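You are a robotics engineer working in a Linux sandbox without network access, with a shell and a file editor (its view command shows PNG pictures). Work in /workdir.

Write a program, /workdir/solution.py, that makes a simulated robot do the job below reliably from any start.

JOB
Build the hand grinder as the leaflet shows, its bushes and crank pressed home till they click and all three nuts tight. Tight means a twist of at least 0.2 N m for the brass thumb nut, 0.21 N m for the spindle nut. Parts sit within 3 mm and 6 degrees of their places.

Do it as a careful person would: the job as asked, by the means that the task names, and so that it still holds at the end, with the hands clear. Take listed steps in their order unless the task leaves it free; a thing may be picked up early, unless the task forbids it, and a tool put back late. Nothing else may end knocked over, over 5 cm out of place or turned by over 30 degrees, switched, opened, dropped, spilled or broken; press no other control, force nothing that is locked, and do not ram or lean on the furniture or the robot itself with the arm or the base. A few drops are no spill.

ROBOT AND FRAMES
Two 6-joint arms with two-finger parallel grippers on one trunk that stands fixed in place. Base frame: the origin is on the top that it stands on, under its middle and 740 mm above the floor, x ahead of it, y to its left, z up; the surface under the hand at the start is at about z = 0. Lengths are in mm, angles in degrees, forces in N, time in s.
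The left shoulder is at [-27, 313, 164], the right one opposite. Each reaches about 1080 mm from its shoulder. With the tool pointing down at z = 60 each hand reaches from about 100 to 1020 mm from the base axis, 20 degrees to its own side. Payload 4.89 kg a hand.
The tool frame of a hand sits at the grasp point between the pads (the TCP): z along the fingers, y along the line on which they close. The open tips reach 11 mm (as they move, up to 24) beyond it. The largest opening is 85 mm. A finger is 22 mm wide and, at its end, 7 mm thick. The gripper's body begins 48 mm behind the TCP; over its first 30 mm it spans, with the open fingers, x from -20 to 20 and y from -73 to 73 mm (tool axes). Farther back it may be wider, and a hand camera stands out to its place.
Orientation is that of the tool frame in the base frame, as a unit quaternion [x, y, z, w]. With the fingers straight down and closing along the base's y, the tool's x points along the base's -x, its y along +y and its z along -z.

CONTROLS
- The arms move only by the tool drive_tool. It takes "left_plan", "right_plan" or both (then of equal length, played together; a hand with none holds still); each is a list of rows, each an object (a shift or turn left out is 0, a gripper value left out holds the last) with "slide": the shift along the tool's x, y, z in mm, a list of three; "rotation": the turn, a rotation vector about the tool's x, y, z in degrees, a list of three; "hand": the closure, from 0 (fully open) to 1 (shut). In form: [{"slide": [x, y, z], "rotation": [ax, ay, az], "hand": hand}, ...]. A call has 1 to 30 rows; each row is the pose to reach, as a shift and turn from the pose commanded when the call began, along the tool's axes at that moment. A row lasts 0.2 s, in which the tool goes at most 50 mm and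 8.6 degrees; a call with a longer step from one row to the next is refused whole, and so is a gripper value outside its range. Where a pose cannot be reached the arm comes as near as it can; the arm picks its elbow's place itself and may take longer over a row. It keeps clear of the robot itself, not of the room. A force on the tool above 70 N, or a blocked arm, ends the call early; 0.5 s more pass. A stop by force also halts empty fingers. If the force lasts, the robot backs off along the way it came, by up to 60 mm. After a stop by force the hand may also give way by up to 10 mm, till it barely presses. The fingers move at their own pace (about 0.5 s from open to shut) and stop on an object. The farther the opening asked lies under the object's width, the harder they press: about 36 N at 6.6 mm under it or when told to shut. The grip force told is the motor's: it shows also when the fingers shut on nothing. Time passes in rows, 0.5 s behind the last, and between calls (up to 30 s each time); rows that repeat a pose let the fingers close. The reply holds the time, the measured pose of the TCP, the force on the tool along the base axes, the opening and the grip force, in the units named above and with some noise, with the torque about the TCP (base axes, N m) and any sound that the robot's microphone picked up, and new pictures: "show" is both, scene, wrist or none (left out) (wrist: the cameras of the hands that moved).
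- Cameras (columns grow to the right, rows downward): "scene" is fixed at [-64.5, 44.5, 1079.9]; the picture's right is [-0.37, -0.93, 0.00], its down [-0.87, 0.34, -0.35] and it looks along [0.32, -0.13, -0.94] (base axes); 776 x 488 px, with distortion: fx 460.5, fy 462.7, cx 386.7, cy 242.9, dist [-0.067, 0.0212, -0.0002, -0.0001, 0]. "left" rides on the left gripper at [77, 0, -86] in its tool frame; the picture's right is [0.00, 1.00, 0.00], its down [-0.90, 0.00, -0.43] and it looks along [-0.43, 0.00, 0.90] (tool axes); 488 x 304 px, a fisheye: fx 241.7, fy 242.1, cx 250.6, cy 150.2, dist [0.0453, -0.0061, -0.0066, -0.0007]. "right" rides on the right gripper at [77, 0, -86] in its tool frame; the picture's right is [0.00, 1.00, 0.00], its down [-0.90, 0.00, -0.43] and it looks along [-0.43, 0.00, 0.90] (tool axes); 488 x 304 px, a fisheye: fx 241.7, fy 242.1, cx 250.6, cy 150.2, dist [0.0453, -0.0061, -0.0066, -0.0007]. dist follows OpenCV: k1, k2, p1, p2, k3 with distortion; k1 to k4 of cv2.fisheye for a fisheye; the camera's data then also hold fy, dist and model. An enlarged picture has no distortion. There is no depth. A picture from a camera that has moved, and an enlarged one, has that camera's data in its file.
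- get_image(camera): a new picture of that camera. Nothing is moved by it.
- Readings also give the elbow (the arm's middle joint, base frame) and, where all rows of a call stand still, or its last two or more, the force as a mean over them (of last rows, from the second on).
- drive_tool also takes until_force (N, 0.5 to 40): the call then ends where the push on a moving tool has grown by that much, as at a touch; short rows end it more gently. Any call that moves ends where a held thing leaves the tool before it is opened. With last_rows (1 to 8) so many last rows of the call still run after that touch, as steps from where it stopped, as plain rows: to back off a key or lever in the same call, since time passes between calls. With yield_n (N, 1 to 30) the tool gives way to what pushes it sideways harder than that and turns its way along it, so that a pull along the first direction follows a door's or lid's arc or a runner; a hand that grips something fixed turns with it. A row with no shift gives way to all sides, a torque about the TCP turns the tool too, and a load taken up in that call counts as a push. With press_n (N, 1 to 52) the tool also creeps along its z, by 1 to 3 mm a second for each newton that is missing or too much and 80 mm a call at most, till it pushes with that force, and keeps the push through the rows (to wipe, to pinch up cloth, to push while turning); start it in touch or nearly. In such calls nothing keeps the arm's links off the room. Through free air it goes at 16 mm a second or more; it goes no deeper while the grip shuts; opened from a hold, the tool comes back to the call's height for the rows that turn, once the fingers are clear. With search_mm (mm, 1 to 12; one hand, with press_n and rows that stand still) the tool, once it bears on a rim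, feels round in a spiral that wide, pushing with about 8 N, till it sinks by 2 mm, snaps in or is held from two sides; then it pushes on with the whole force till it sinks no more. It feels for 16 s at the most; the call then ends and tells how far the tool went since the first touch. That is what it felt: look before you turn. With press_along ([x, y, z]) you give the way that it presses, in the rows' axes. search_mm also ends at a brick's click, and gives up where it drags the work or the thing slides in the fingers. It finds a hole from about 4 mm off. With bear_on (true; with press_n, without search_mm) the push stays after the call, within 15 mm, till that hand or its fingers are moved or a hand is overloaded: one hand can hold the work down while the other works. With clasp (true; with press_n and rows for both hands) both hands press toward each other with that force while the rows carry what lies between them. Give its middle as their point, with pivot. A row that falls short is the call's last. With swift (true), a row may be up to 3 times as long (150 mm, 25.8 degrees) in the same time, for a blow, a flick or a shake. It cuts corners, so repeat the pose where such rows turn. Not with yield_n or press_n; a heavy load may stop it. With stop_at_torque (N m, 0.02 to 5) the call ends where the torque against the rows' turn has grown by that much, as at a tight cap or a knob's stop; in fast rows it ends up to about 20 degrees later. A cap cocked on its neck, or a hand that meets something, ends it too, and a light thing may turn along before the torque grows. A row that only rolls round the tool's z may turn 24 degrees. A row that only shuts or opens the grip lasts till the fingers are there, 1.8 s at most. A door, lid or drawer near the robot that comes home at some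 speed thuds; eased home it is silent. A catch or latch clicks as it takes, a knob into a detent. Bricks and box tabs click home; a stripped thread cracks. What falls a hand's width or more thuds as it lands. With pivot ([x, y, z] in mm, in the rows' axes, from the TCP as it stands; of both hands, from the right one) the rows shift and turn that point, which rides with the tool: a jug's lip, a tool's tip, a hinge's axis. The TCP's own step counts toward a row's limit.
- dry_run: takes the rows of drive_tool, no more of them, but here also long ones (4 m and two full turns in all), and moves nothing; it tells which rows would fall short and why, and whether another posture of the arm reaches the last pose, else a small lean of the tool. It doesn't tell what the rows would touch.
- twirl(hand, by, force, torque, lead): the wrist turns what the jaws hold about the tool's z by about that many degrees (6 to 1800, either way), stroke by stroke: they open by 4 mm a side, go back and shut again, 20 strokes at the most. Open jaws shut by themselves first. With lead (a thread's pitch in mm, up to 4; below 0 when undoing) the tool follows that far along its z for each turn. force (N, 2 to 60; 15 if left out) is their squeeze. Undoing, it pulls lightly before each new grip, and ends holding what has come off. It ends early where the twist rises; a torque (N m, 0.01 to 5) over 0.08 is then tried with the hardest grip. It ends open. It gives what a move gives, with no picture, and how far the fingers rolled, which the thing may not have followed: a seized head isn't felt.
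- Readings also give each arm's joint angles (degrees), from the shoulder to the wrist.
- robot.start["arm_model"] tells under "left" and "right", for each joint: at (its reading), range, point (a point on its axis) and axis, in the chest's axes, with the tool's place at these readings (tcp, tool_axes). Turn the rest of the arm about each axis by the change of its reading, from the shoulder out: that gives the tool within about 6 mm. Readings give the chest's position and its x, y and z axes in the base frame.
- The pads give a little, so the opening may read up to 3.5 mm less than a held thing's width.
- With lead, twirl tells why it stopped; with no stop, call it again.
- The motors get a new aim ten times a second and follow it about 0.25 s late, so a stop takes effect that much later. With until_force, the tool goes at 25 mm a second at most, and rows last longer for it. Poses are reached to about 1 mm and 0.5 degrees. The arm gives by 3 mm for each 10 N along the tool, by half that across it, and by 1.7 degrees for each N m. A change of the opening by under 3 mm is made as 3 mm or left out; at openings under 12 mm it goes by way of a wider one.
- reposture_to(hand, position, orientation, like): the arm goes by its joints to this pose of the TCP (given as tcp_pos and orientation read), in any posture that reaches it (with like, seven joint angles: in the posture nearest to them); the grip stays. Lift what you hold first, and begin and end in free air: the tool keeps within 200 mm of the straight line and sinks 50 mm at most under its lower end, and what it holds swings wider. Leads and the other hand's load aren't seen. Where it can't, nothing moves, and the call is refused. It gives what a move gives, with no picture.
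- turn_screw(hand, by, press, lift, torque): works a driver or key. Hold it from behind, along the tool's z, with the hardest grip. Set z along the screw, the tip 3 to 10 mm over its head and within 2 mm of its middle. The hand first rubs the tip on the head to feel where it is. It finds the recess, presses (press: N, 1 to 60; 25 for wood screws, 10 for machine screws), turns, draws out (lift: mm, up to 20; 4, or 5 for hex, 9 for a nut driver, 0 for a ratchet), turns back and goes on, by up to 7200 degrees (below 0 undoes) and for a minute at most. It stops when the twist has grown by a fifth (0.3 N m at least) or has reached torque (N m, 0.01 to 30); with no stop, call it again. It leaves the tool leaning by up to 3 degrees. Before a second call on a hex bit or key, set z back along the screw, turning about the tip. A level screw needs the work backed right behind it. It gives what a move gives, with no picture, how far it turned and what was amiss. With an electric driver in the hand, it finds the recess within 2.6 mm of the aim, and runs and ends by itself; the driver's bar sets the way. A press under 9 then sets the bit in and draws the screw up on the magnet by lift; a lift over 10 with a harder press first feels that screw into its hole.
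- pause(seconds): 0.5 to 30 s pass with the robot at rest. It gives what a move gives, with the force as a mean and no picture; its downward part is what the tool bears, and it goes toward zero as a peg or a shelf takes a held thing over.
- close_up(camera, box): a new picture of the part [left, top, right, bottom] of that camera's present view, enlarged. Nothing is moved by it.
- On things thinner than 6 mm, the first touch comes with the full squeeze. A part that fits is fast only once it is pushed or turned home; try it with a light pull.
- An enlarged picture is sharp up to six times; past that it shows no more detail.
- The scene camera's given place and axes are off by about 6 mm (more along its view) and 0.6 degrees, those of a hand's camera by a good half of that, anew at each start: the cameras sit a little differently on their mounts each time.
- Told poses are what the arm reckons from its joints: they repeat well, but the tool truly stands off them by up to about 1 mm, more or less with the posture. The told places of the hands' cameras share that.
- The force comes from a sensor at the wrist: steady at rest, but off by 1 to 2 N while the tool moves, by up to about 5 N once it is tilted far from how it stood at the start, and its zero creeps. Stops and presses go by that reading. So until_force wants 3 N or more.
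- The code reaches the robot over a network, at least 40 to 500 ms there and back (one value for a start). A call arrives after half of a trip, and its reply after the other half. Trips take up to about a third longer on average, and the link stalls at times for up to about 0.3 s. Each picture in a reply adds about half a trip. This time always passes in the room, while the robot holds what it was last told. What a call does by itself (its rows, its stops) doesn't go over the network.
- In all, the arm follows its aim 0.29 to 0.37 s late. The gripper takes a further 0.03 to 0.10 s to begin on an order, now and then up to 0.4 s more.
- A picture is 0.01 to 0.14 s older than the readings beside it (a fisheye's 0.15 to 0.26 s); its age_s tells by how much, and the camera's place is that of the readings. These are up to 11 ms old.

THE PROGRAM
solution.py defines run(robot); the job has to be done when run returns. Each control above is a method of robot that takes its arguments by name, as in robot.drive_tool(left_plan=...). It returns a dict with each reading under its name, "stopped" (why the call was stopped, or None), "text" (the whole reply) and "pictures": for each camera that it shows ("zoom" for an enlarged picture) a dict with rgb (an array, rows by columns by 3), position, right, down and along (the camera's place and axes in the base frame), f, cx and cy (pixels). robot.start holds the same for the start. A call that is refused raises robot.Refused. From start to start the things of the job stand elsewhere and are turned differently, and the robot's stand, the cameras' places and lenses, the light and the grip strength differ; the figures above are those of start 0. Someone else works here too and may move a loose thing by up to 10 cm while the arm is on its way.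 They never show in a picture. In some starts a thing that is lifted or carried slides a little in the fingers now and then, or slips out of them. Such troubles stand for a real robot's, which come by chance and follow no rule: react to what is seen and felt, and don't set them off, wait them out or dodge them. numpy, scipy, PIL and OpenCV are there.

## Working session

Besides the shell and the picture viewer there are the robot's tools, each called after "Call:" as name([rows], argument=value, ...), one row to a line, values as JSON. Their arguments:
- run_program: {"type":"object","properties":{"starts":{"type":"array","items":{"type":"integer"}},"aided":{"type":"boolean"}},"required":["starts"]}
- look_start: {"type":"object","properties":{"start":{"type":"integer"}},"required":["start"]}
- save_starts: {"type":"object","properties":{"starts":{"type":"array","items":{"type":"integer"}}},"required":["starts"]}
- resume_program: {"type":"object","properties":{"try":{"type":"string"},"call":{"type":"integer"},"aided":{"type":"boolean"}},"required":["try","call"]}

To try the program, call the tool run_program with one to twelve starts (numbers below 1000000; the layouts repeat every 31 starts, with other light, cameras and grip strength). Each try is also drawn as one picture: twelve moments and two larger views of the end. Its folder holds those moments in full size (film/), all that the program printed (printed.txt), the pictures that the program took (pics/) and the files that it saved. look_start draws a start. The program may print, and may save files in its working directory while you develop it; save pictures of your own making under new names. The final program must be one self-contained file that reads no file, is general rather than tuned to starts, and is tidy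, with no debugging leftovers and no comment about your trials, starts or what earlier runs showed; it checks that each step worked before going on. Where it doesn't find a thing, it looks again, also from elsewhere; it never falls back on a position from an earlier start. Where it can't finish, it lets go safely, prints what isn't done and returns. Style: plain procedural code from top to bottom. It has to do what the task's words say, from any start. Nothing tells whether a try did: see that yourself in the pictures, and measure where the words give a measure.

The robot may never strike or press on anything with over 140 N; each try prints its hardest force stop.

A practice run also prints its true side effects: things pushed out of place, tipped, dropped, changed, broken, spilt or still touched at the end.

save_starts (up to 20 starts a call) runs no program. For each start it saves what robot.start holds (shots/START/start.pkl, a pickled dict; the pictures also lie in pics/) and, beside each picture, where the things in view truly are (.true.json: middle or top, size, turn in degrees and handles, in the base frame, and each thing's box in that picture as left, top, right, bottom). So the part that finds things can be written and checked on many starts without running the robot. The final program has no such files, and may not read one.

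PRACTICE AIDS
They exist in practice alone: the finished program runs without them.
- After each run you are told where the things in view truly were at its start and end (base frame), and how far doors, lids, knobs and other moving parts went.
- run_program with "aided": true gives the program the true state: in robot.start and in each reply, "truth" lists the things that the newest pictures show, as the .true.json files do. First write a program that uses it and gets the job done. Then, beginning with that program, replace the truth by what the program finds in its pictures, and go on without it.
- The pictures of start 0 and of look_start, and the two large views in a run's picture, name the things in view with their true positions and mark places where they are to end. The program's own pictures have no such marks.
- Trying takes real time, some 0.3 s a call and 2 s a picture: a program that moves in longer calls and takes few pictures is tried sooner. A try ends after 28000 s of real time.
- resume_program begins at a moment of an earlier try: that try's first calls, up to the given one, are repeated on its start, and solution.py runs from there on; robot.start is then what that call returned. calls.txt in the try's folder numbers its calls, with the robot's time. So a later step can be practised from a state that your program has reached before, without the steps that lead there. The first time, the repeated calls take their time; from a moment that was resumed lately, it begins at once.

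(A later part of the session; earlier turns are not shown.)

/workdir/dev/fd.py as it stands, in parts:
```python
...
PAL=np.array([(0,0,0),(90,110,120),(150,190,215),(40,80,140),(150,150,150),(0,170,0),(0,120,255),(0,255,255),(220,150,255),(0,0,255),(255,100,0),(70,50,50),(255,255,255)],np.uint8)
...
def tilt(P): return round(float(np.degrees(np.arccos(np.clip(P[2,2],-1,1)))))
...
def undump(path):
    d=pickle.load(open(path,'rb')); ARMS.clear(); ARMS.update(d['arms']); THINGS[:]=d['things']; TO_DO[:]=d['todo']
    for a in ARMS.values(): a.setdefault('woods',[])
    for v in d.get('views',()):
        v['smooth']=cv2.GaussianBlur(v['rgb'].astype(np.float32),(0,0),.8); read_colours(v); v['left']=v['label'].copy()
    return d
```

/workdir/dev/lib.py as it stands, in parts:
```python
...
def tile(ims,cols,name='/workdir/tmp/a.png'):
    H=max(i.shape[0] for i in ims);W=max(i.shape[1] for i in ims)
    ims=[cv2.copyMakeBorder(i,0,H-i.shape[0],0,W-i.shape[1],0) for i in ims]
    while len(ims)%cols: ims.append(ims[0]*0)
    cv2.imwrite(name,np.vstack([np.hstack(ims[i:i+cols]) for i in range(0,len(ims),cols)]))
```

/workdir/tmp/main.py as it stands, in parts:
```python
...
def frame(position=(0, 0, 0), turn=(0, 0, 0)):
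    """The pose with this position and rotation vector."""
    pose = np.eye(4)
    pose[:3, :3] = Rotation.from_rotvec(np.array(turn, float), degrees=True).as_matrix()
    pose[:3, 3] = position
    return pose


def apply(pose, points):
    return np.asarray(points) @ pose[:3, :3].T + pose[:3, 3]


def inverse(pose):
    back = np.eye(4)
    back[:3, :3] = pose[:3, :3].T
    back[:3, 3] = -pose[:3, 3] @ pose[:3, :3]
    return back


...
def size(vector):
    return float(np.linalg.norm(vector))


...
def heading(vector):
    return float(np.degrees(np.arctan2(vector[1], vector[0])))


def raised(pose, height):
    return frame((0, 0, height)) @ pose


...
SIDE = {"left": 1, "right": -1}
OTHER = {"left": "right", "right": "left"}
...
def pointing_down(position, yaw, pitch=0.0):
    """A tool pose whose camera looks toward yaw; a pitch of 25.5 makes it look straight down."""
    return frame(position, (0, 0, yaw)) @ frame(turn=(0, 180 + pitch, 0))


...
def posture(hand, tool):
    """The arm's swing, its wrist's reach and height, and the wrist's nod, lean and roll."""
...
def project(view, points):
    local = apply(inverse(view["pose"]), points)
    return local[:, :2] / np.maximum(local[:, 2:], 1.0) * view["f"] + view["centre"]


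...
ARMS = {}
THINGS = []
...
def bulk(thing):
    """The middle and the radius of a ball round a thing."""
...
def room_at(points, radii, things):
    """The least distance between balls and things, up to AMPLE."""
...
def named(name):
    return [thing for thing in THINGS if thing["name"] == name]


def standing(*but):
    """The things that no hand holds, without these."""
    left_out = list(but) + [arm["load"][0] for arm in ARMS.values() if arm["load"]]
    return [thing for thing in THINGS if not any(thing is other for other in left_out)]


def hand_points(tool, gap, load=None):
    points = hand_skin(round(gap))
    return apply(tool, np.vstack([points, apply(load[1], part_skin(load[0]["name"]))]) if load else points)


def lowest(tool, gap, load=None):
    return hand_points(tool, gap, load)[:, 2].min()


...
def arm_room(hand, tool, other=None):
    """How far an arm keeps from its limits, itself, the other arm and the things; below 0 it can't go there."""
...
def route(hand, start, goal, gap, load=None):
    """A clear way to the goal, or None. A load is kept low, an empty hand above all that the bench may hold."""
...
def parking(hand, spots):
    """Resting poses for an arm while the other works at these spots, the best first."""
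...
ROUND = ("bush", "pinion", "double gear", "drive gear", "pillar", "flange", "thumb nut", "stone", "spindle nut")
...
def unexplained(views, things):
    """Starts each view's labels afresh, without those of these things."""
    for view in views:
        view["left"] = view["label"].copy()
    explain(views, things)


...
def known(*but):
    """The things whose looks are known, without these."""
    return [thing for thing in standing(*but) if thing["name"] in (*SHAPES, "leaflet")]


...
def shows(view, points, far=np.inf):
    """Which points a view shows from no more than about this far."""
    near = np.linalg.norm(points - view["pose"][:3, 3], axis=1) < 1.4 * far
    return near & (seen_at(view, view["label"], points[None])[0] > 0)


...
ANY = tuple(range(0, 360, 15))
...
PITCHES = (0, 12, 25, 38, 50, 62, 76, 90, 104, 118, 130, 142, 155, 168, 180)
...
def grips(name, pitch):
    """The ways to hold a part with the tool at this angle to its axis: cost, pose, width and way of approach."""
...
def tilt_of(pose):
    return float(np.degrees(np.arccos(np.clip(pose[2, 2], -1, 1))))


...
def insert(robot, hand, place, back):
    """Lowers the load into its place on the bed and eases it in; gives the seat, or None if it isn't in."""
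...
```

```bash
cd /workdir; cat > tmp/t30.py <<'E'
import sys; sys.path.insert(0,'dev')
from fd import *
import lib
d=undump(f'runs/{sys.argv[1]}/end.pkl'); name=sys.argv[2]
at=np.array(eval(sys.argv[3]))
part=min(named(name),key=lambda p:size(bulk(p)[0][:2]-at))
print(part['pose'][:3,3],tilt(part['pose']),heading(part['pose'][:2,2]))
print([(t['name'],np.round(bulk(t)[0]).tolist(),round(bulk(t)[1])) for t in THINGS if size((bulk(t)[0]-bulk(part)[0])[:2])<260])
spots=[part['pose'][:3,3],named('bed')[0]['pose'][:3,3]]
import collections
for hand in SIDE:
    other=parking(OTHER[hand],spots)[0]; print(hand,'other',np.round(posture(OTHER[hand],other)))
    for pitch in sorted({*PITCHES,*np.negative(PITCHES[1:-1])}):
        if abs(abs(pitch)-tilt_of(part['pose']))>91: continue
        res=[]
        for cost,grip,width,back in grips(name,pitch):
            pose=part['pose']
            turns = heading(pose[2, :2]) + np.array(ANY) if name in ROUND else (0,)
            tools = [tool for tool in (pose @ frame(turn=(0, 0, turn)) @ grip for turn in turns) if abs(tool[2, 1]) < 0.2 and tool[2, 2] < 0.1]
            for t in tools:
                pts=hand_points(t,width+12)
                if pts[:,2].min()>0.5: res.append((round(room_at(pts,0,standing(part)),1),round(min(arm_room(hand,t,other),99))if arm_room(hand,t,other)>-np.inf else -999))
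        if res: print('  ',pitch,res[:8])
E
python tmp/t30.py 044_start47 bush "(158,321)"; python tmp/t30.py 044_start41 pinion "(94,-24)"; python tmp/t30.py 044_start38 pillar "(351,-26)"
```

```text
[168.118 320.108   7.094] 75 -179.35017817345994
[('rack', [396.0, 316.0, 18.0], 130), ('thumb nut', [251.0, 243.0, 7.0], 20), ('pinion', [338.0, 273.0, 56.0], 59), ('flange', [171.0, 134.0, 4.0], 24), ('bush', [158.0, 320.0, 10.0], 19)]
left other [ 10. 281. 610.   0.   0.  -0.]
   -104 [(30.0, -18)]
   -90 [(30.0, -17), (30.0, -15), (30.0, -14)]
   -76 [(30.0, -109), (30.0, -109), (30.0, -109), (30.0, -109)]
   -62 [(30.0, -109), (30.0, -109)]
   -50 [(30.0, -116)]
   -38 [(30.0, -175)]
   -12 [(30.0, -68), (30.0, -68), (30.0, -68)]
   38 [(30.0, -175)]
   50 [(30.0, -116)]
   62 [(30.0, -109), (30.0, -109)]
   76 [(30.0, -109), (30.0, -109), (30.0, -109), (30.0, -109)]
   90 [(30.0, -17), (30.0, -15), (30.0, -14)]
   104 [(30.0, -13)]
right other [-35. 280. 610.   0.   0.   0.]
   -104 [(30.0, 12)]
   -90 [(30.0, -28), (30.0, -29), (30.0, -30)]
   -76 [(30.0, -54), (30.0, -52), (30.0, -50), (30.0, -48)]
   -62 [(30.0, -41), (30.0, -39)]
   -50 [(30.0, -57)]
   -38 [(30.0, -93)]
   -12 [(30.0, -61), (30.0, -64), (30.0, -67)]
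   38 [(30.0, -93)]
   50 [(30.0, -57)]
   62 [(30.0, -41), (30.0, -39)]
   76 [(30.0, -54), (30.0, -52), (30.0, -50), (30.0, -48)]
   90 [(30.0, -28), (30.0, -29), (30.0, -30)]
   104 [(30.0, 12)]
[141.757   1.139  20.577] 99 -152.17678566247002
[('bed', [251.0, -69.0, 48.0], 130), ('thumb nut', [77.0, -203.0, 7.0], 20), ('tool rest', [225.0, -221.0, 44.0], 48), ('flange', [154.0, -146.0, 4.0], 24), ('pinion', [93.0, -24.0, 12.0], 59)]
left other [-15. 280. 610.   0.   0.   0.]
   -142 [(30.0, -3)]
   -130 [(30.0, -4)]
   -118 [(30.0, -13)]
   -104 [(30.0, -22)]
   -90 [(30.0, -27), (30.0, -3), (30.0, -4), (30.0, -4)]
   -76 [(30.0, -54), (30.0, -32), (30.0, -31), (30.0, -32)]
   -62 [(30.0, -70), (30.0, -63), (30.0, -70), (30.0, -70)]
   -50 [(30.0, -36), (30.0, -54), (30.0, -36), (30.0, -53), (30.0, -53)]
   -38 [(30.0, -29), (30.0, -28), (30.0, -29), (30.0, -28), (30.0, -28)]
   50 [(30.0, -36), (30.0, -54), (30.0, -36), (30.0, -53), (30.0, -53)]
   62 [(30.0, -70), (30.0, -63), (30.0, -70), (30.0, -70)]
   76 [(30.0, -54), (30.0, -32), (30.0, -31), (30.0, -32)]
   90 [(30.0, -24), (30.0, -4), (30.0, -4), (30.0, -5)]
   104 [(30.0, -25)]
   118 [(30.0, -15)]
   130 [(30.0, -9)]
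   142 [(np.float64(12.9), -6)]
right other [-10. 280. 610.  -0.   0.  -0.]
   -142 [(30.0, -3)]
   -130 [(30.0, -4)]
   -118 [(30.0, -13)]
   -104 [(30.0, -22)]
   -90 [(30.0, -27), (30.0, -3), (30.0, -4), (30.0, -4)]
   -76 [(30.0, -27), (30.0, -18), (30.0, -17), (30.0, -18)]
   -62 [(30.0, -25), (30.0, -23), (30.0, -28), (30.0, -27)]
   -50 [(30.0, -26), (30.0, -24), (30.0, -26), (30.0, -26), (30.0, -26)]
   -38 [(30.0, -29), (30.0, -28), (30.0, -29), (30.0, -28), (30.0, -28)]
   50 [(30.0, -24), (30.0, -24), (30.0, -24), (30.0, -23), (30.0, -25)]
   62 [(30.0, -26), (30.0, -27), (30.0, -26), (30.0, -26)]
   76 [(30.0, -22), (30.0, -19), (30.0, -19), (30.0, -19)]
   90 [(30.0, -24), (30.0, -4), (30.0, -4), (30.0, -5)]
   104 [(30.0, -25)]
   118 [(30.0, -15)]
   130 [(30.0, -9)]
   142 [(np.float64(12.9), -6)]
[364.904 -50.736   9.016] 90 118.74926308831637
[('bed', [247.0, 104.0, 66.0], 138), ('leaflet', [545.0, 69.0, 127.0], 258), ('rack', [344.0, -272.0, 18.0], 130), ('bridge', [381.0, 133.0, 5.0], 108), ('stone', [245.0, -76.0, 8.0], 40), ('drive gear', [255.0, -166.0, 46.0], 65), ('thumb nut', [373.0, -25.0, 7.0], 20), ('tool rest', [455.0, -262.0, 42.0], 48), ('flange', [175.0, -130.0, 4.0], 24), ('pillar', [351.0, -26.0, 9.0], 31), ('pillar', [374.0, -156.0, 46.0], 31)]
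left other [-15. 280. 610.   0.   0.  -0.]
   -155 [(np.float64(-4.2), -33), (np.float64(-1.9), -32), (np.float64(-4.2), -33), (np.float64(-1.9), -32)]
   -142 [(np.float64(-2.4), -10), (np.float64(-2.4), -10), (np.float64(-1.0), -10), (np.float64(-1.0), -10)]
   -130 [(np.float64(-1.3), 24), (np.float64(-1.3), 24), (np.float64(-0.6), 25), (np.float64(-0.6), 25)]
   -118 [(np.float64(-1.4), 27), (np.float64(-1.4), 27), (np.float64(-1.2), 27), (np.float64(-1.2), 27)]
   -104 [(np.float64(-1.0), 27), (np.float64(-0.3), 27), (np.float64(-1.0), 27), (np.float64(-0.3), 27)]
   -90 [(np.float64(-2.1), 22), (np.float64(-2.1), 22), (np.float64(-5.1), 21), (np.float64(-4.7), 21)]
   -76 [(np.float64(-1.9), 27), (np.float64(-1.9), 27), (np.float64(-4.4), 27), (np.float64(-4.9), 27)]
   -62 [(np.float64(-2.3), 26), (np.float64(-5.5), 27), (np.float64(-2.2), 27), (np.float64(-4.2), 27)]
   -50 [(np.float64(-1.7), 13), (np.float64(-4.8), 9), (np.float64(-1.7), 14), (np.float64(-3.2), 11)]
   -38 [(np.float64(-5.2), 7), (np.float64(-4.8), 0), (np.float64(-3.2), 9), (np.float64(-3.3), 1)]
   -25 [(np.float64(-6.8), -22), (np.float64(-6.6), -20), (np.float64(-6.8), -23), (np.float64(-6.4), -20)]
   50 [(np.float64(-4.6), 13), (np.float64(-5.1), 9), (np.float64(-5.7), 14), (np.float64(-4.9), 11)]
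   62 [(np.float64(-2.3), 26), (np.float64(-5.5), 27), (np.float64(-2.2), 27), (np.float64(-3.9), 27)]
   76 [(np.float64(-1.9), 27), (np.float64(-1.9), 27), (np.float64(-4.4), 27), (np.float64(-4.9), 27)]
   90 [(np.float64(-2.1), 27), (np.float64(-2.1), 27), (np.float64(-5.1), 27), (np.float64(-4.7), 27)]
   104 [(np.float64(-1.0), 15), (np.float64(-0.3), 15), (np.float64(-1.0), 15), (np.float64(-0.3), 15)]
   118 [(np.float64(-1.4), 6), (np.float64(-1.4), 6), (np.float64(-1.2), 6), (np.float64(-1.2), 6)]
   130 [(np.float64(-1.3), -2), (np.float64(-1.3), -2), (np.float64(-0.6), -2), (np.float64(-0.6), -2)]
right other [ 80. 420. 610.   0.   0.   0.]
   -155 [(np.float64(-4.2), 4), (np.float64(-1.9), 6), (np.float64(-4.2), 4), (np.float64(-1.9), 6)]
   -142 [(np.float64(-2.4), 27), (np.float64(-2.4), 27), (np.float64(-1.0), 27), (np.float64(-1.0), 27)]
   -130 [(np.float64(-1.3), 27), (np.float64(-1.3), 27), (np.float64(-0.6), 27), (np.float64(-0.6), 27)]
   -118 [(np.float64(-1.4), 27), (np.float64(-1.4), 27), (np.float64(-1.2), 27), (np.float64(-1.2), 27)]
   -104 [(np.float64(-1.0), 27), (np.float64(-0.3), 27), (np.float64(-1.0), 27), (np.float64(-0.3), 27)]
   -90 [(np.float64(-2.1), 27), (np.float64(-2.1), 27), (np.float64(-5.1), 27), (np.float64(-4.7), 27)]
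   -76 [(np.float64(-1.9), 27), (np.float64(-1.9), 27), (np.float64(-4.4), 27), (np.float64(-4.9), 27)]
   -62 [(np.float64(-2.3), 26), (np.float64(-5.5), 27), (np.float64(-2.2), 27), (np.float64(-4.2), 27)]
   -50 [(np.float64(-1.7), 13), (np.float64(-4.8), 9), (np.float64(-1.7), 14), (np.float64(-3.2), 11)]
   -38 [(np.float64(-5.2), 7), (np.float64(-4.8), 6), (np.float64(-3.2), 9), (np.float64(-3.3), 9)]
   -25 [(np.float64(-6.8), -16), (np.float64(-6.6), -14), (np.float64(-6.8), -19), (np.float64(-6.4), -18)]
   50 [(np.float64(-4.6), 13), (np.float64(-5.1), 9), (np.float64(-5.7), 14), (np.float64(-4.9), 11)]
   62 [(np.float64(-2.3), 26), (np.float64(-5.5), 27), (np.float64(-2.2), 27), (np.float64(-3.9), 27)]
   76 [(np.float64(-1.9), 27), (np.float64(-1.9), 27), (np.float64(-4.4), 27), (np.float64(-4.9), 27)]
   90 [(np.float64(-2.1), 27), (np.float64(-2.1), 27), (np.float64(-5.1), 27), (np.float64(-4.7), 27)]
   104 [(np.float64(-1.0), 27), (np.float64(-0.3), 27), (np.float64(-1.0), 27), (np.float64(-0.3), 27)]
   118 [(np.float64(-1.4), 27), (np.float64(-1.4), 27), (np.float64(-1.2), 27), (np.float64(-1.2), 27)]
   130 [(np.float64(-1.3), 27), (np.float64(-1.3), 27), (np.float64(-0.6), 27), (np.float64(-0.6), 27)]
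```

```bash
cd /workdir; tail -32 runs/044_start43/log.txt | cut -c1-330; python - <<'E'
import sys; sys.path.insert(0,'dev')
from fd import *
d=undump('runs/044_start43/end.pkl'); bed=named('bed')[0]
for t in THINGS:
    c=apply(inverse(bed['pose']),bulk(t)[0])
    if size(c[:2])<260: print(t['name'],np.round(c),round(t.get('sure',0),2),tilt(t['pose']),[ (p['half'].round(),p['high']) for p in t['shape'][:1]])
E
```

```text
[584 1356s]   plan_move(thumb nut(159.7,0.5,13.9 t180.0 y-180)s0.91 [48] 30 [[right (392.4,-37.2,28.0 t180.0 y-149)]] 7) -> plan[left c127 w26.6 b32 pitch142 tool(159.0,-5.9,26.8 t142.0 y-96)]  cpu4 
[584 1356s]  plan_relay(thumb nut(159.7,0.5,13.9 t180.0 y-180)s0.91 [[right (392.4,-37.2,28.0 t180.0 y-149)]]) -> plan[left c127 w26.6 b32 pitch142 tool(159.0,-5.9,26.8 t142.0 y-96)]  cpu5 
[588 1366s]   measure(1views thumb nut(159.7,0.5,13.9 t180.0 y-180)s0.91 3 [6]) -> 0.80 (159.9,0.8,13.9 t180.0 y-180)  
[591 1371s]  take(thumb nut(159.7,0.5,13.9 t180.0 y-180)s0.91 plan[left c127 w26.6 b32 pitch142 tool(159.0,-5.9,26.8 t142.0 y-96)]) -> True gap 26.9  
[592 1373s]  set_down(left 32 [48]) 
[597 1386s]   refit_load(left) -> True moved [-0.1  0.1  0.1] turned [-0.   0.5  0. ] gap 26.9 (402.9,115.8,50.7 t89.6 y30) true[399.0, 121.0, 51.0] tilt90 yaw30.0 z[32.0, 70.0]  
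[600 1392s]   sink(left (408.7,103.9,27.6 t128.5 y120) 4) -> -2.27   
[602 1395s]  set_down -> True  cpu7 
[602 1395s]  inspect(thumb nut(402.8,115.0,18.5 t89.8 y30)s0.91) 
[609 1406s]    measure(2views thumb nut(402.0,114.3,13.1 t89.8 y117)s0.91 0 [6]) -> 0.75 (402.0,114.3,13.1 t89.8 y117)  
[609 1406s]   confirm(2views thumb nut(402.8,115.0,18.5 t89.8 y30)s0.91) -> True thumb nut(402.0,114.3,13.1 t89.8 y117)s0.96 true[399.0, 120.0, 14.0] tilt90 yaw30.0 z[-5.0, 32.0]  
[609 1406s]  inspect -> thumb nut(402.0,114.3,13.1 t89.8 y117)s0.96   
[609 1406s]  plan_move(thumb nut(402.0,114.3,13.1 t89.8 y117)s0.96 [24] 29 [[right (392.4,-37.2,28.0 t180.0 y-149)] [left (159.0,-5.9,26.8 t142.0 y-96)]]) -> plan[left c170 w26.6 b32 pitch62 tool(389.7,136.0,28.5 t152.2 y120)]  cpu4 
[616 1422s]   measure(1views thumb nut(402.0,114.3,13.1 t89.8 y117)s0.96 3 [6]) -> 0.83 (402.5,114.0,13.1 t89.8 y117)  
[619 1427s]  take(thumb nut(402.0,114.3,13.1 t89.8 y117)s0.96 plan[left c170 w26.6 b32 pitch62 tool(389.7,136.0,28.5 t152.2 y120)]) -> True gap 26.9  
[620 1428s]  insert(left [-92 0 80.80] 32) 
[623 1438s]   measure(1views bed(279.5,30.5,0.0 t0.0 y91)s0.84 0 [6]) -> 0.78 (280.0,30.9,0.1 t0.0 y91)  
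[626 1443s]    measure(1views bed(280.0,30.9,0.0 t0.0 y91)s0.84 0 [6]) -> 0.77 (279.5,30.6,-0.1 t0.0 y91)  
[628 1448s]   look_from_side(left) -> 1views   
[630 1448s]   refit_load(left 1views) -> True moved [-0.2  0.4  0.2] turned [-0.  -0.4 -0.9] gap 26.9 (281.6,-60.7,109.6 t0.8 y92) true[281.0, -61.0, 117.0] tilt1 yaw-52.0 z[110.0, 124.0]  
[632 1451s]    drive_tool left {'until_force': 4} p=[282.1, -75.9, 119.4] F=[-2.7, -0.4, -0.6] T=[-0.06, -0.31, -0.35] gap=26.9 ["stopped in row 3 (left hand): the force on the tool changed by as much as was asked; the commanded pose now lies on the row's line, as far along as the tool got"] 
[632 1451s]   sink(left (282.3,-76.2,105.8 t117.4 y89) 4) -> 13.61   
[633 1454s]   drive_tool left {'press_n': 4} p=[282.3, -76.3, 112.9] F=[-2.8, -0.6, 3.7] T=[0.02, -0.31, -0.38] gap=26.5 [] 
[633 1454s]  insert -> (-92.0,0.0,80.8 t0.0 y0)  cpu7 
[636 1458s]    measure(1views bed(280.0,30.9,0.0 t0.0 y91)s0.84 0 [6]) -> 0.78 (279.9,30.9,0.0 t0.0 y91)  
[636 1458s]    measure(1views thumb nut(281.9,-61.1,85.8 t0.0 y91)s0.96 0 [6]) -> 0.90 (282.2,-61.1,87.9 t0.1 y91)  
[636 1458s]    measure(1views thumb nut(281.9,-61.1,87.5 t0.0 y91)s0.96 0 [6]) -> 0.90 (282.2,-61.1,88.0 t0.1 y91)  
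[636 1458s]    measure(1views thumb nut(281.9,-61.1,99.8 t0.0 y91)s0.96 0 [6]) -> 0.45 (282.0,-61.2,100.0 t0.1 y91)  
[637 1458s]   height_over(left thumb nut(282.4,-61.2,88.0 t0.3 y91)s0.96 (-92.0,0.0,80.8 t0.0 y0)) -> 7.17 true[282.0, -62.0, 95.0] tilt0 yaw-51.0 z[88.0, 102.0]  
[637 1458s]  tighten(thumb nut(282.2,-61.1,88.0 t0.1 y91)s0.96 (-92.0,0.0,80.8 t0.0 y0)) 
[645 1492s]  tighten RAISED Trouble no hand gets to its place  !26 travels failed, first l(281.9,-61.1,144.0 t180.0 y121)
[645 1492s] mount RAISED Trouble no hand gets to its place 
bed [ 0. -9. 66.] 0.84 0 [(array([110.,  51.]), 14)]
flange [-114.  111.    4.] 0.87 0 [(array([17., 17.]), 7.1)]
thumb nut [-92.  -0.  95.] 0.96 0 [(array([8., 8.]), 3)]
```

```bash
cd /workdir; tail -4 runs/044_start43/calls.txt; sed -n 636,648p runs/044_start43/calls.txt | cut -c1-200; python - <<'E'
import sys; sys.path.insert(0,'dev')
from fd import *
d=undump('runs/044_start43/end.pkl'); bed=named('bed')[0]
for h in SIDE: print(h,ARMS[h]['aim'][:3,3],np.round(posture(h,ARMS[h]['aim'])),ARMS[h]['gap'],lowest(ARMS[h]['aim'],34),room_at(hand_points(ARMS[h]['aim'],34),0,THINGS), arm_room(h,ARMS[h]['aim']))
h='left'; a=ARMS[h]['aim']
for r in range(0,100,10): print(r,room_at(hand_points(raised(a,r),34),0,THINGS),arm_room(h,raised(a,r)))
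goal=pointing_down((281.9,-61.1,144),121-180)
print(route(h,a,goal,34) is not None)
E
```

```text
642 1473.1 s drive_tool
643 1477.1 s drive_tool
644 1483.7 s drive_tool
645 1492.3 s drive_tool
636 1457.7 s close_up
637 1458.2 s get_image
638 1460.5 s drive_tool
639 1462.5 s drive_tool
640 1464.5 s drive_tool
641 1466.6 s drive_tool
642 1473.1 s drive_tool
643 1477.1 s drive_tool
644 1483.7 s drive_tool
645 1492.3 s drive_tool
left [ 283.045 -113.46   131.   ] [-63. 770. 242.  60. -23. -13.] 33.7 110.141197007276 28.116762941365224 4.6684892525993575
right [ 365.233 -362.968  367.94 ] [-15. 280. 610.   0.  -0.   0.] 34.3 344.54473627818703 30.0 25.73372030980228
0 28.116762941365224 4.6684892525993575
10 30.0 1.16081454697148
20 30.0 -1.6161708940478121
30 30.0 -3.6110377587980054
40 30.0 -7.199654801031443
50 30.0 -14.29971088284347
60 30.0 -20.90803546257564
70 30.0 -26.922040870911502
80 30.0 -32.222211375700596
90 30.0 -36.6754176782204
False
```

```bash
cd /workdir; for s in 46 48 50; do echo == $s; grep -n "DROP\|FORCED" runs/044_start$s/log.txt | tail -1 | cut -c1-200;  n=$(grep -n "DROP" runs/044_start$s/log.txt | tail -1 | cut -d: -f1); tail -n +$n runs/044_start$s/log.txt | grep -v "measure(" | head -16 | cut -c1-260; done
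```

```text
== 46
25:[113 209s]  DROP bush(346.4,129.3,42.1 t0.3 y25)s0.91 low 42 from bed 47 
[113 209s]  DROP bush(346.4,129.3,42.1 t0.3 y25)s0.91 low 42 from bed 47 
[117 215s]   restock([346, 129, 53] 130 [bush]) 
[126 224s]    watch(61pts 285.00) -> 3views   
[126 224s]    take_stock(3views [346, 129, 53] 150 [bush]) -> [bush(383.9,165.5,0.0 t0.0 y10)s0.83]   
[126 224s]   restock -> [bush(383.9,165.5,0.0 t0.0 y10)s0.83]   
[127 224s]  recover -> None []  
[127 224s]  inspect(bush(383.9,165.5,0.0 t0.0 y10)s0.83) 
[133 230s]   confirm(2views bush(383.9,165.5,0.0 t0.0 y10)s0.83) -> False bush(380.7,165.3,0.0 t0.0 y10)s0.76 true[382.0, 163.0, 21.0] tilt0 yaw83.0 z[10.0, 32.0]  
[133 230s]   take_stock(2views [384, 166, 11] 34.40) -> [bush(382.5,163.1,0.0 t0.0 y0)s0.76]   
[133 230s]   confirm(2views bush(382.5,163.1,0.0 t0.0 y0)s0.76) -> False bush(381.0,165.0,0.0 t0.0 y0)s0.77 true[382.0, 163.0, 21.0] tilt0 yaw83.0 z[10.0, 32.0]  
[133 230s]  inspect -> None   
[133 230s]  inspect(bush(152.5,287.7,-0.0 t0.0 y3)s0.95) 
[139 240s]   confirm(2views bush(152.5,287.7,-0.0 t0.0 y3)s0.95) -> True bush(153.3,286.9,-0.1 t0.0 y0)s0.86 true[153.0, 287.0, 11.0] tilt0 yaw-94.0 z[0.0, 22.0]  
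[139 240s]  inspect -> bush(153.3,286.9,-0.1 t0.0 y0)s0.86   
[139 240s]  plan_move(bush(153.3,286.9,-0.1 t0.0 y0)s0.86 [24] 26 []) -> plan[right c77 w22.6 b32 pitch0 tool(153.3,286.9,38.9 t180.0 y-110)]  cpu4 
[148 262s]  take(bush(153.3,286.9,-0.1 t0.0 y0)s0.86 plan[right c77 w22.6 b32 pitch0 tool(153.3,286.9,38.9 t180.0 y-110)]) -> True gap 22.4  
== 48
362:[594 1195s]  DROP pillar(387.5,-50.7,31.5 t0.1 y43)s0.79 low 32 from bed 78 
[594 1195s]  DROP pillar(387.5,-50.7,31.5 t0.1 y43)s0.79 low 32 from bed 78 
[598 1202s]   restock([388, -51, 60] 130 [pillar]) 
[610 1218s]    watch(59pts 285.00) -> 4views   
[610 1218s]    take_stock(4views [388, -51, 60] 150 [pillar]) -> []   
[610 1218s]   restock -> []   
[610 1218s]   restock([388, -51, 60] 320 [pillar]) 
[638 1261s]    watch(176pts 380.00) -> 7views  cpu3 
[638 1261s]    take_stock(7views [388, -51, 60] 340 [pillar]) -> [pillar(339.1,210.7,8.6 t90.0 y140)s0.44]   
[638 1261s]   restock -> [pillar(339.1,210.7,8.6 t90.0 y140)s0.44]  cpu5 
[639 1261s]  recover -> None [('spacer pillar', [403.0, -89.0, 19.0], 90)] cpu8 
[639 1261s]  inspect(pillar(339.1,210.7,8.6 t90.0 y140)s0.44) 
[652 1296s]   confirm(2views pillar(339.1,210.7,8.6 t90.0 y140)s0.44) -> False pillar(332.0,213.8,18.2 t110.7 y-44)s0.31 true[403.0, -89.0, 19.0] tilt90 yaw27.0 z[8.0, 30.0]  
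[652 1296s]   take_stock(2views [318, 229, 9] 45.73) -> []   
[652 1296s]  inspect -> None  cpu5 
[652 1296s]  inspect(pillar(637.4,505.9,8.6 t90.0 y-63)s0.46) 
[659 1311s]   confirm(2views pillar(637.4,505.9,8.6 t90.0 y-63)s0.46) -> False pillar(631.1,444.0,8.1 t91.6 y-88)s0.58 true[403.0, -89.0, 19.0] tilt90 yaw27.0 z[8.0, 30.0]  
== 50
161:[315 607s]  DROP pillar(99.5,-1.8,126.5 t0.4 y172)s0.74 low 126 from bed 92 
[315 607s]  DROP pillar(99.5,-1.8,126.5 t0.4 y172)s0.74 low 126 from bed 92 
[319 611s]    height_over(right pillar(99.5,-1.8,126.5 t0.4 y172)s0.74 (92.0,0.0,14.4 t0.0 y-15)) -> inf true[128.0, -27.0, 43.0] tilt0 yaw66.0 z[15.0, 71.0]  
[323 616s]    height_over(right pillar(99.5,-1.8,126.5 t0.4 y172)s0.74 (92.0,0.0,14.4 t0.0 y-15)) -> inf true[128.0, -27.0, 43.0] tilt0 yaw66.0 z[15.0, 71.0]  
[327 622s]    height_over(right pillar(99.5,-1.8,126.5 t0.4 y172)s0.74 (92.0,0.0,14.4 t0.0 y-15)) -> inf true[128.0, -27.0, 43.0] tilt0 yaw66.0 z[15.0, 71.0]  
[327 622s]   sits(right pillar(99.5,-1.8,126.5 t0.4 y172)s0.74 (92.0,0.0,14.4 t0.0 y-15) 2.80) -> False   
[329 627s]   restock([100, -2, 155] 130 [pillar]) 
[341 647s]    watch(50pts 285.00) -> 3views   
[341 647s]    take_stock(3views [100, -2, 155] 150 [pillar]) -> []   
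[341 647s]   restock -> []   
[341 647s]   restock([100, -2, 155] 320 [pillar]) 
[364 686s]    watch(156pts 380.00) -> 7views  cpu4 
[364 686s]    take_stock(7views [100, -2, 155] 340 [pillar]) -> []   
[364 686s]   restock -> []  cpu6 
[364 686s]   restock([100, -2, 155] 900 [pillar]) 
[438 815s]    watch(614pts 380) -> 23views  cpu11 
[438 815s]    take_stock(23views [100, -2, 155] 920 [pillar]) -> [pillar(728.0,-355.8,8.6 t90.0 y90)s0.74 thumb nut(639.2,414.0,12.9 t90.0 y170)s0.63 tool rest(692.3,484.0,6.8 t80.0 y-97)s0.67 tool rest(667.3,-502.1,83.8 t180.0 y165)s0.52]  cpu18 
```

```bash
cd /workdir; cat > tmp/t31.py <<'E'
import sys; sys.path.insert(0,'dev')
from fd import *
ims=[]
for f,at in zip(sys.argv[1::2],sys.argv[2::2]):
    d=undump('runs/'+f+'.pkl'); V=d['views']; at=np.array(eval(at),float); unexplained(V,known())
    V=[v for v in V if shows(v,at[None])[0]][:2]
    for v in V:
        c=project(v,[at])[0]; r=int(70*v['f']/size(at-v['pose'][:3,3]))
        for im in (v['rgb'][:,:,::-1],PAL[v['label']],PAL[v['left']]):
            ims.append(cv2.resize(cv2.getRectSubPix(np.ascontiguousarray(im),(2*r,2*r),tuple(c)),(220,220),interpolation=cv2.INTER_NEAREST))
    ims+=[ims[0]*0]*(-len(ims)%6)
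tile(ims,6)
E
python tmp/t31.py 044_start46/s126 "(382,163,21)" 044_start48/s610 "(403,-89,19)" 044_start50/s341 "(128,-27,43)"
```

```text
(no output)
```

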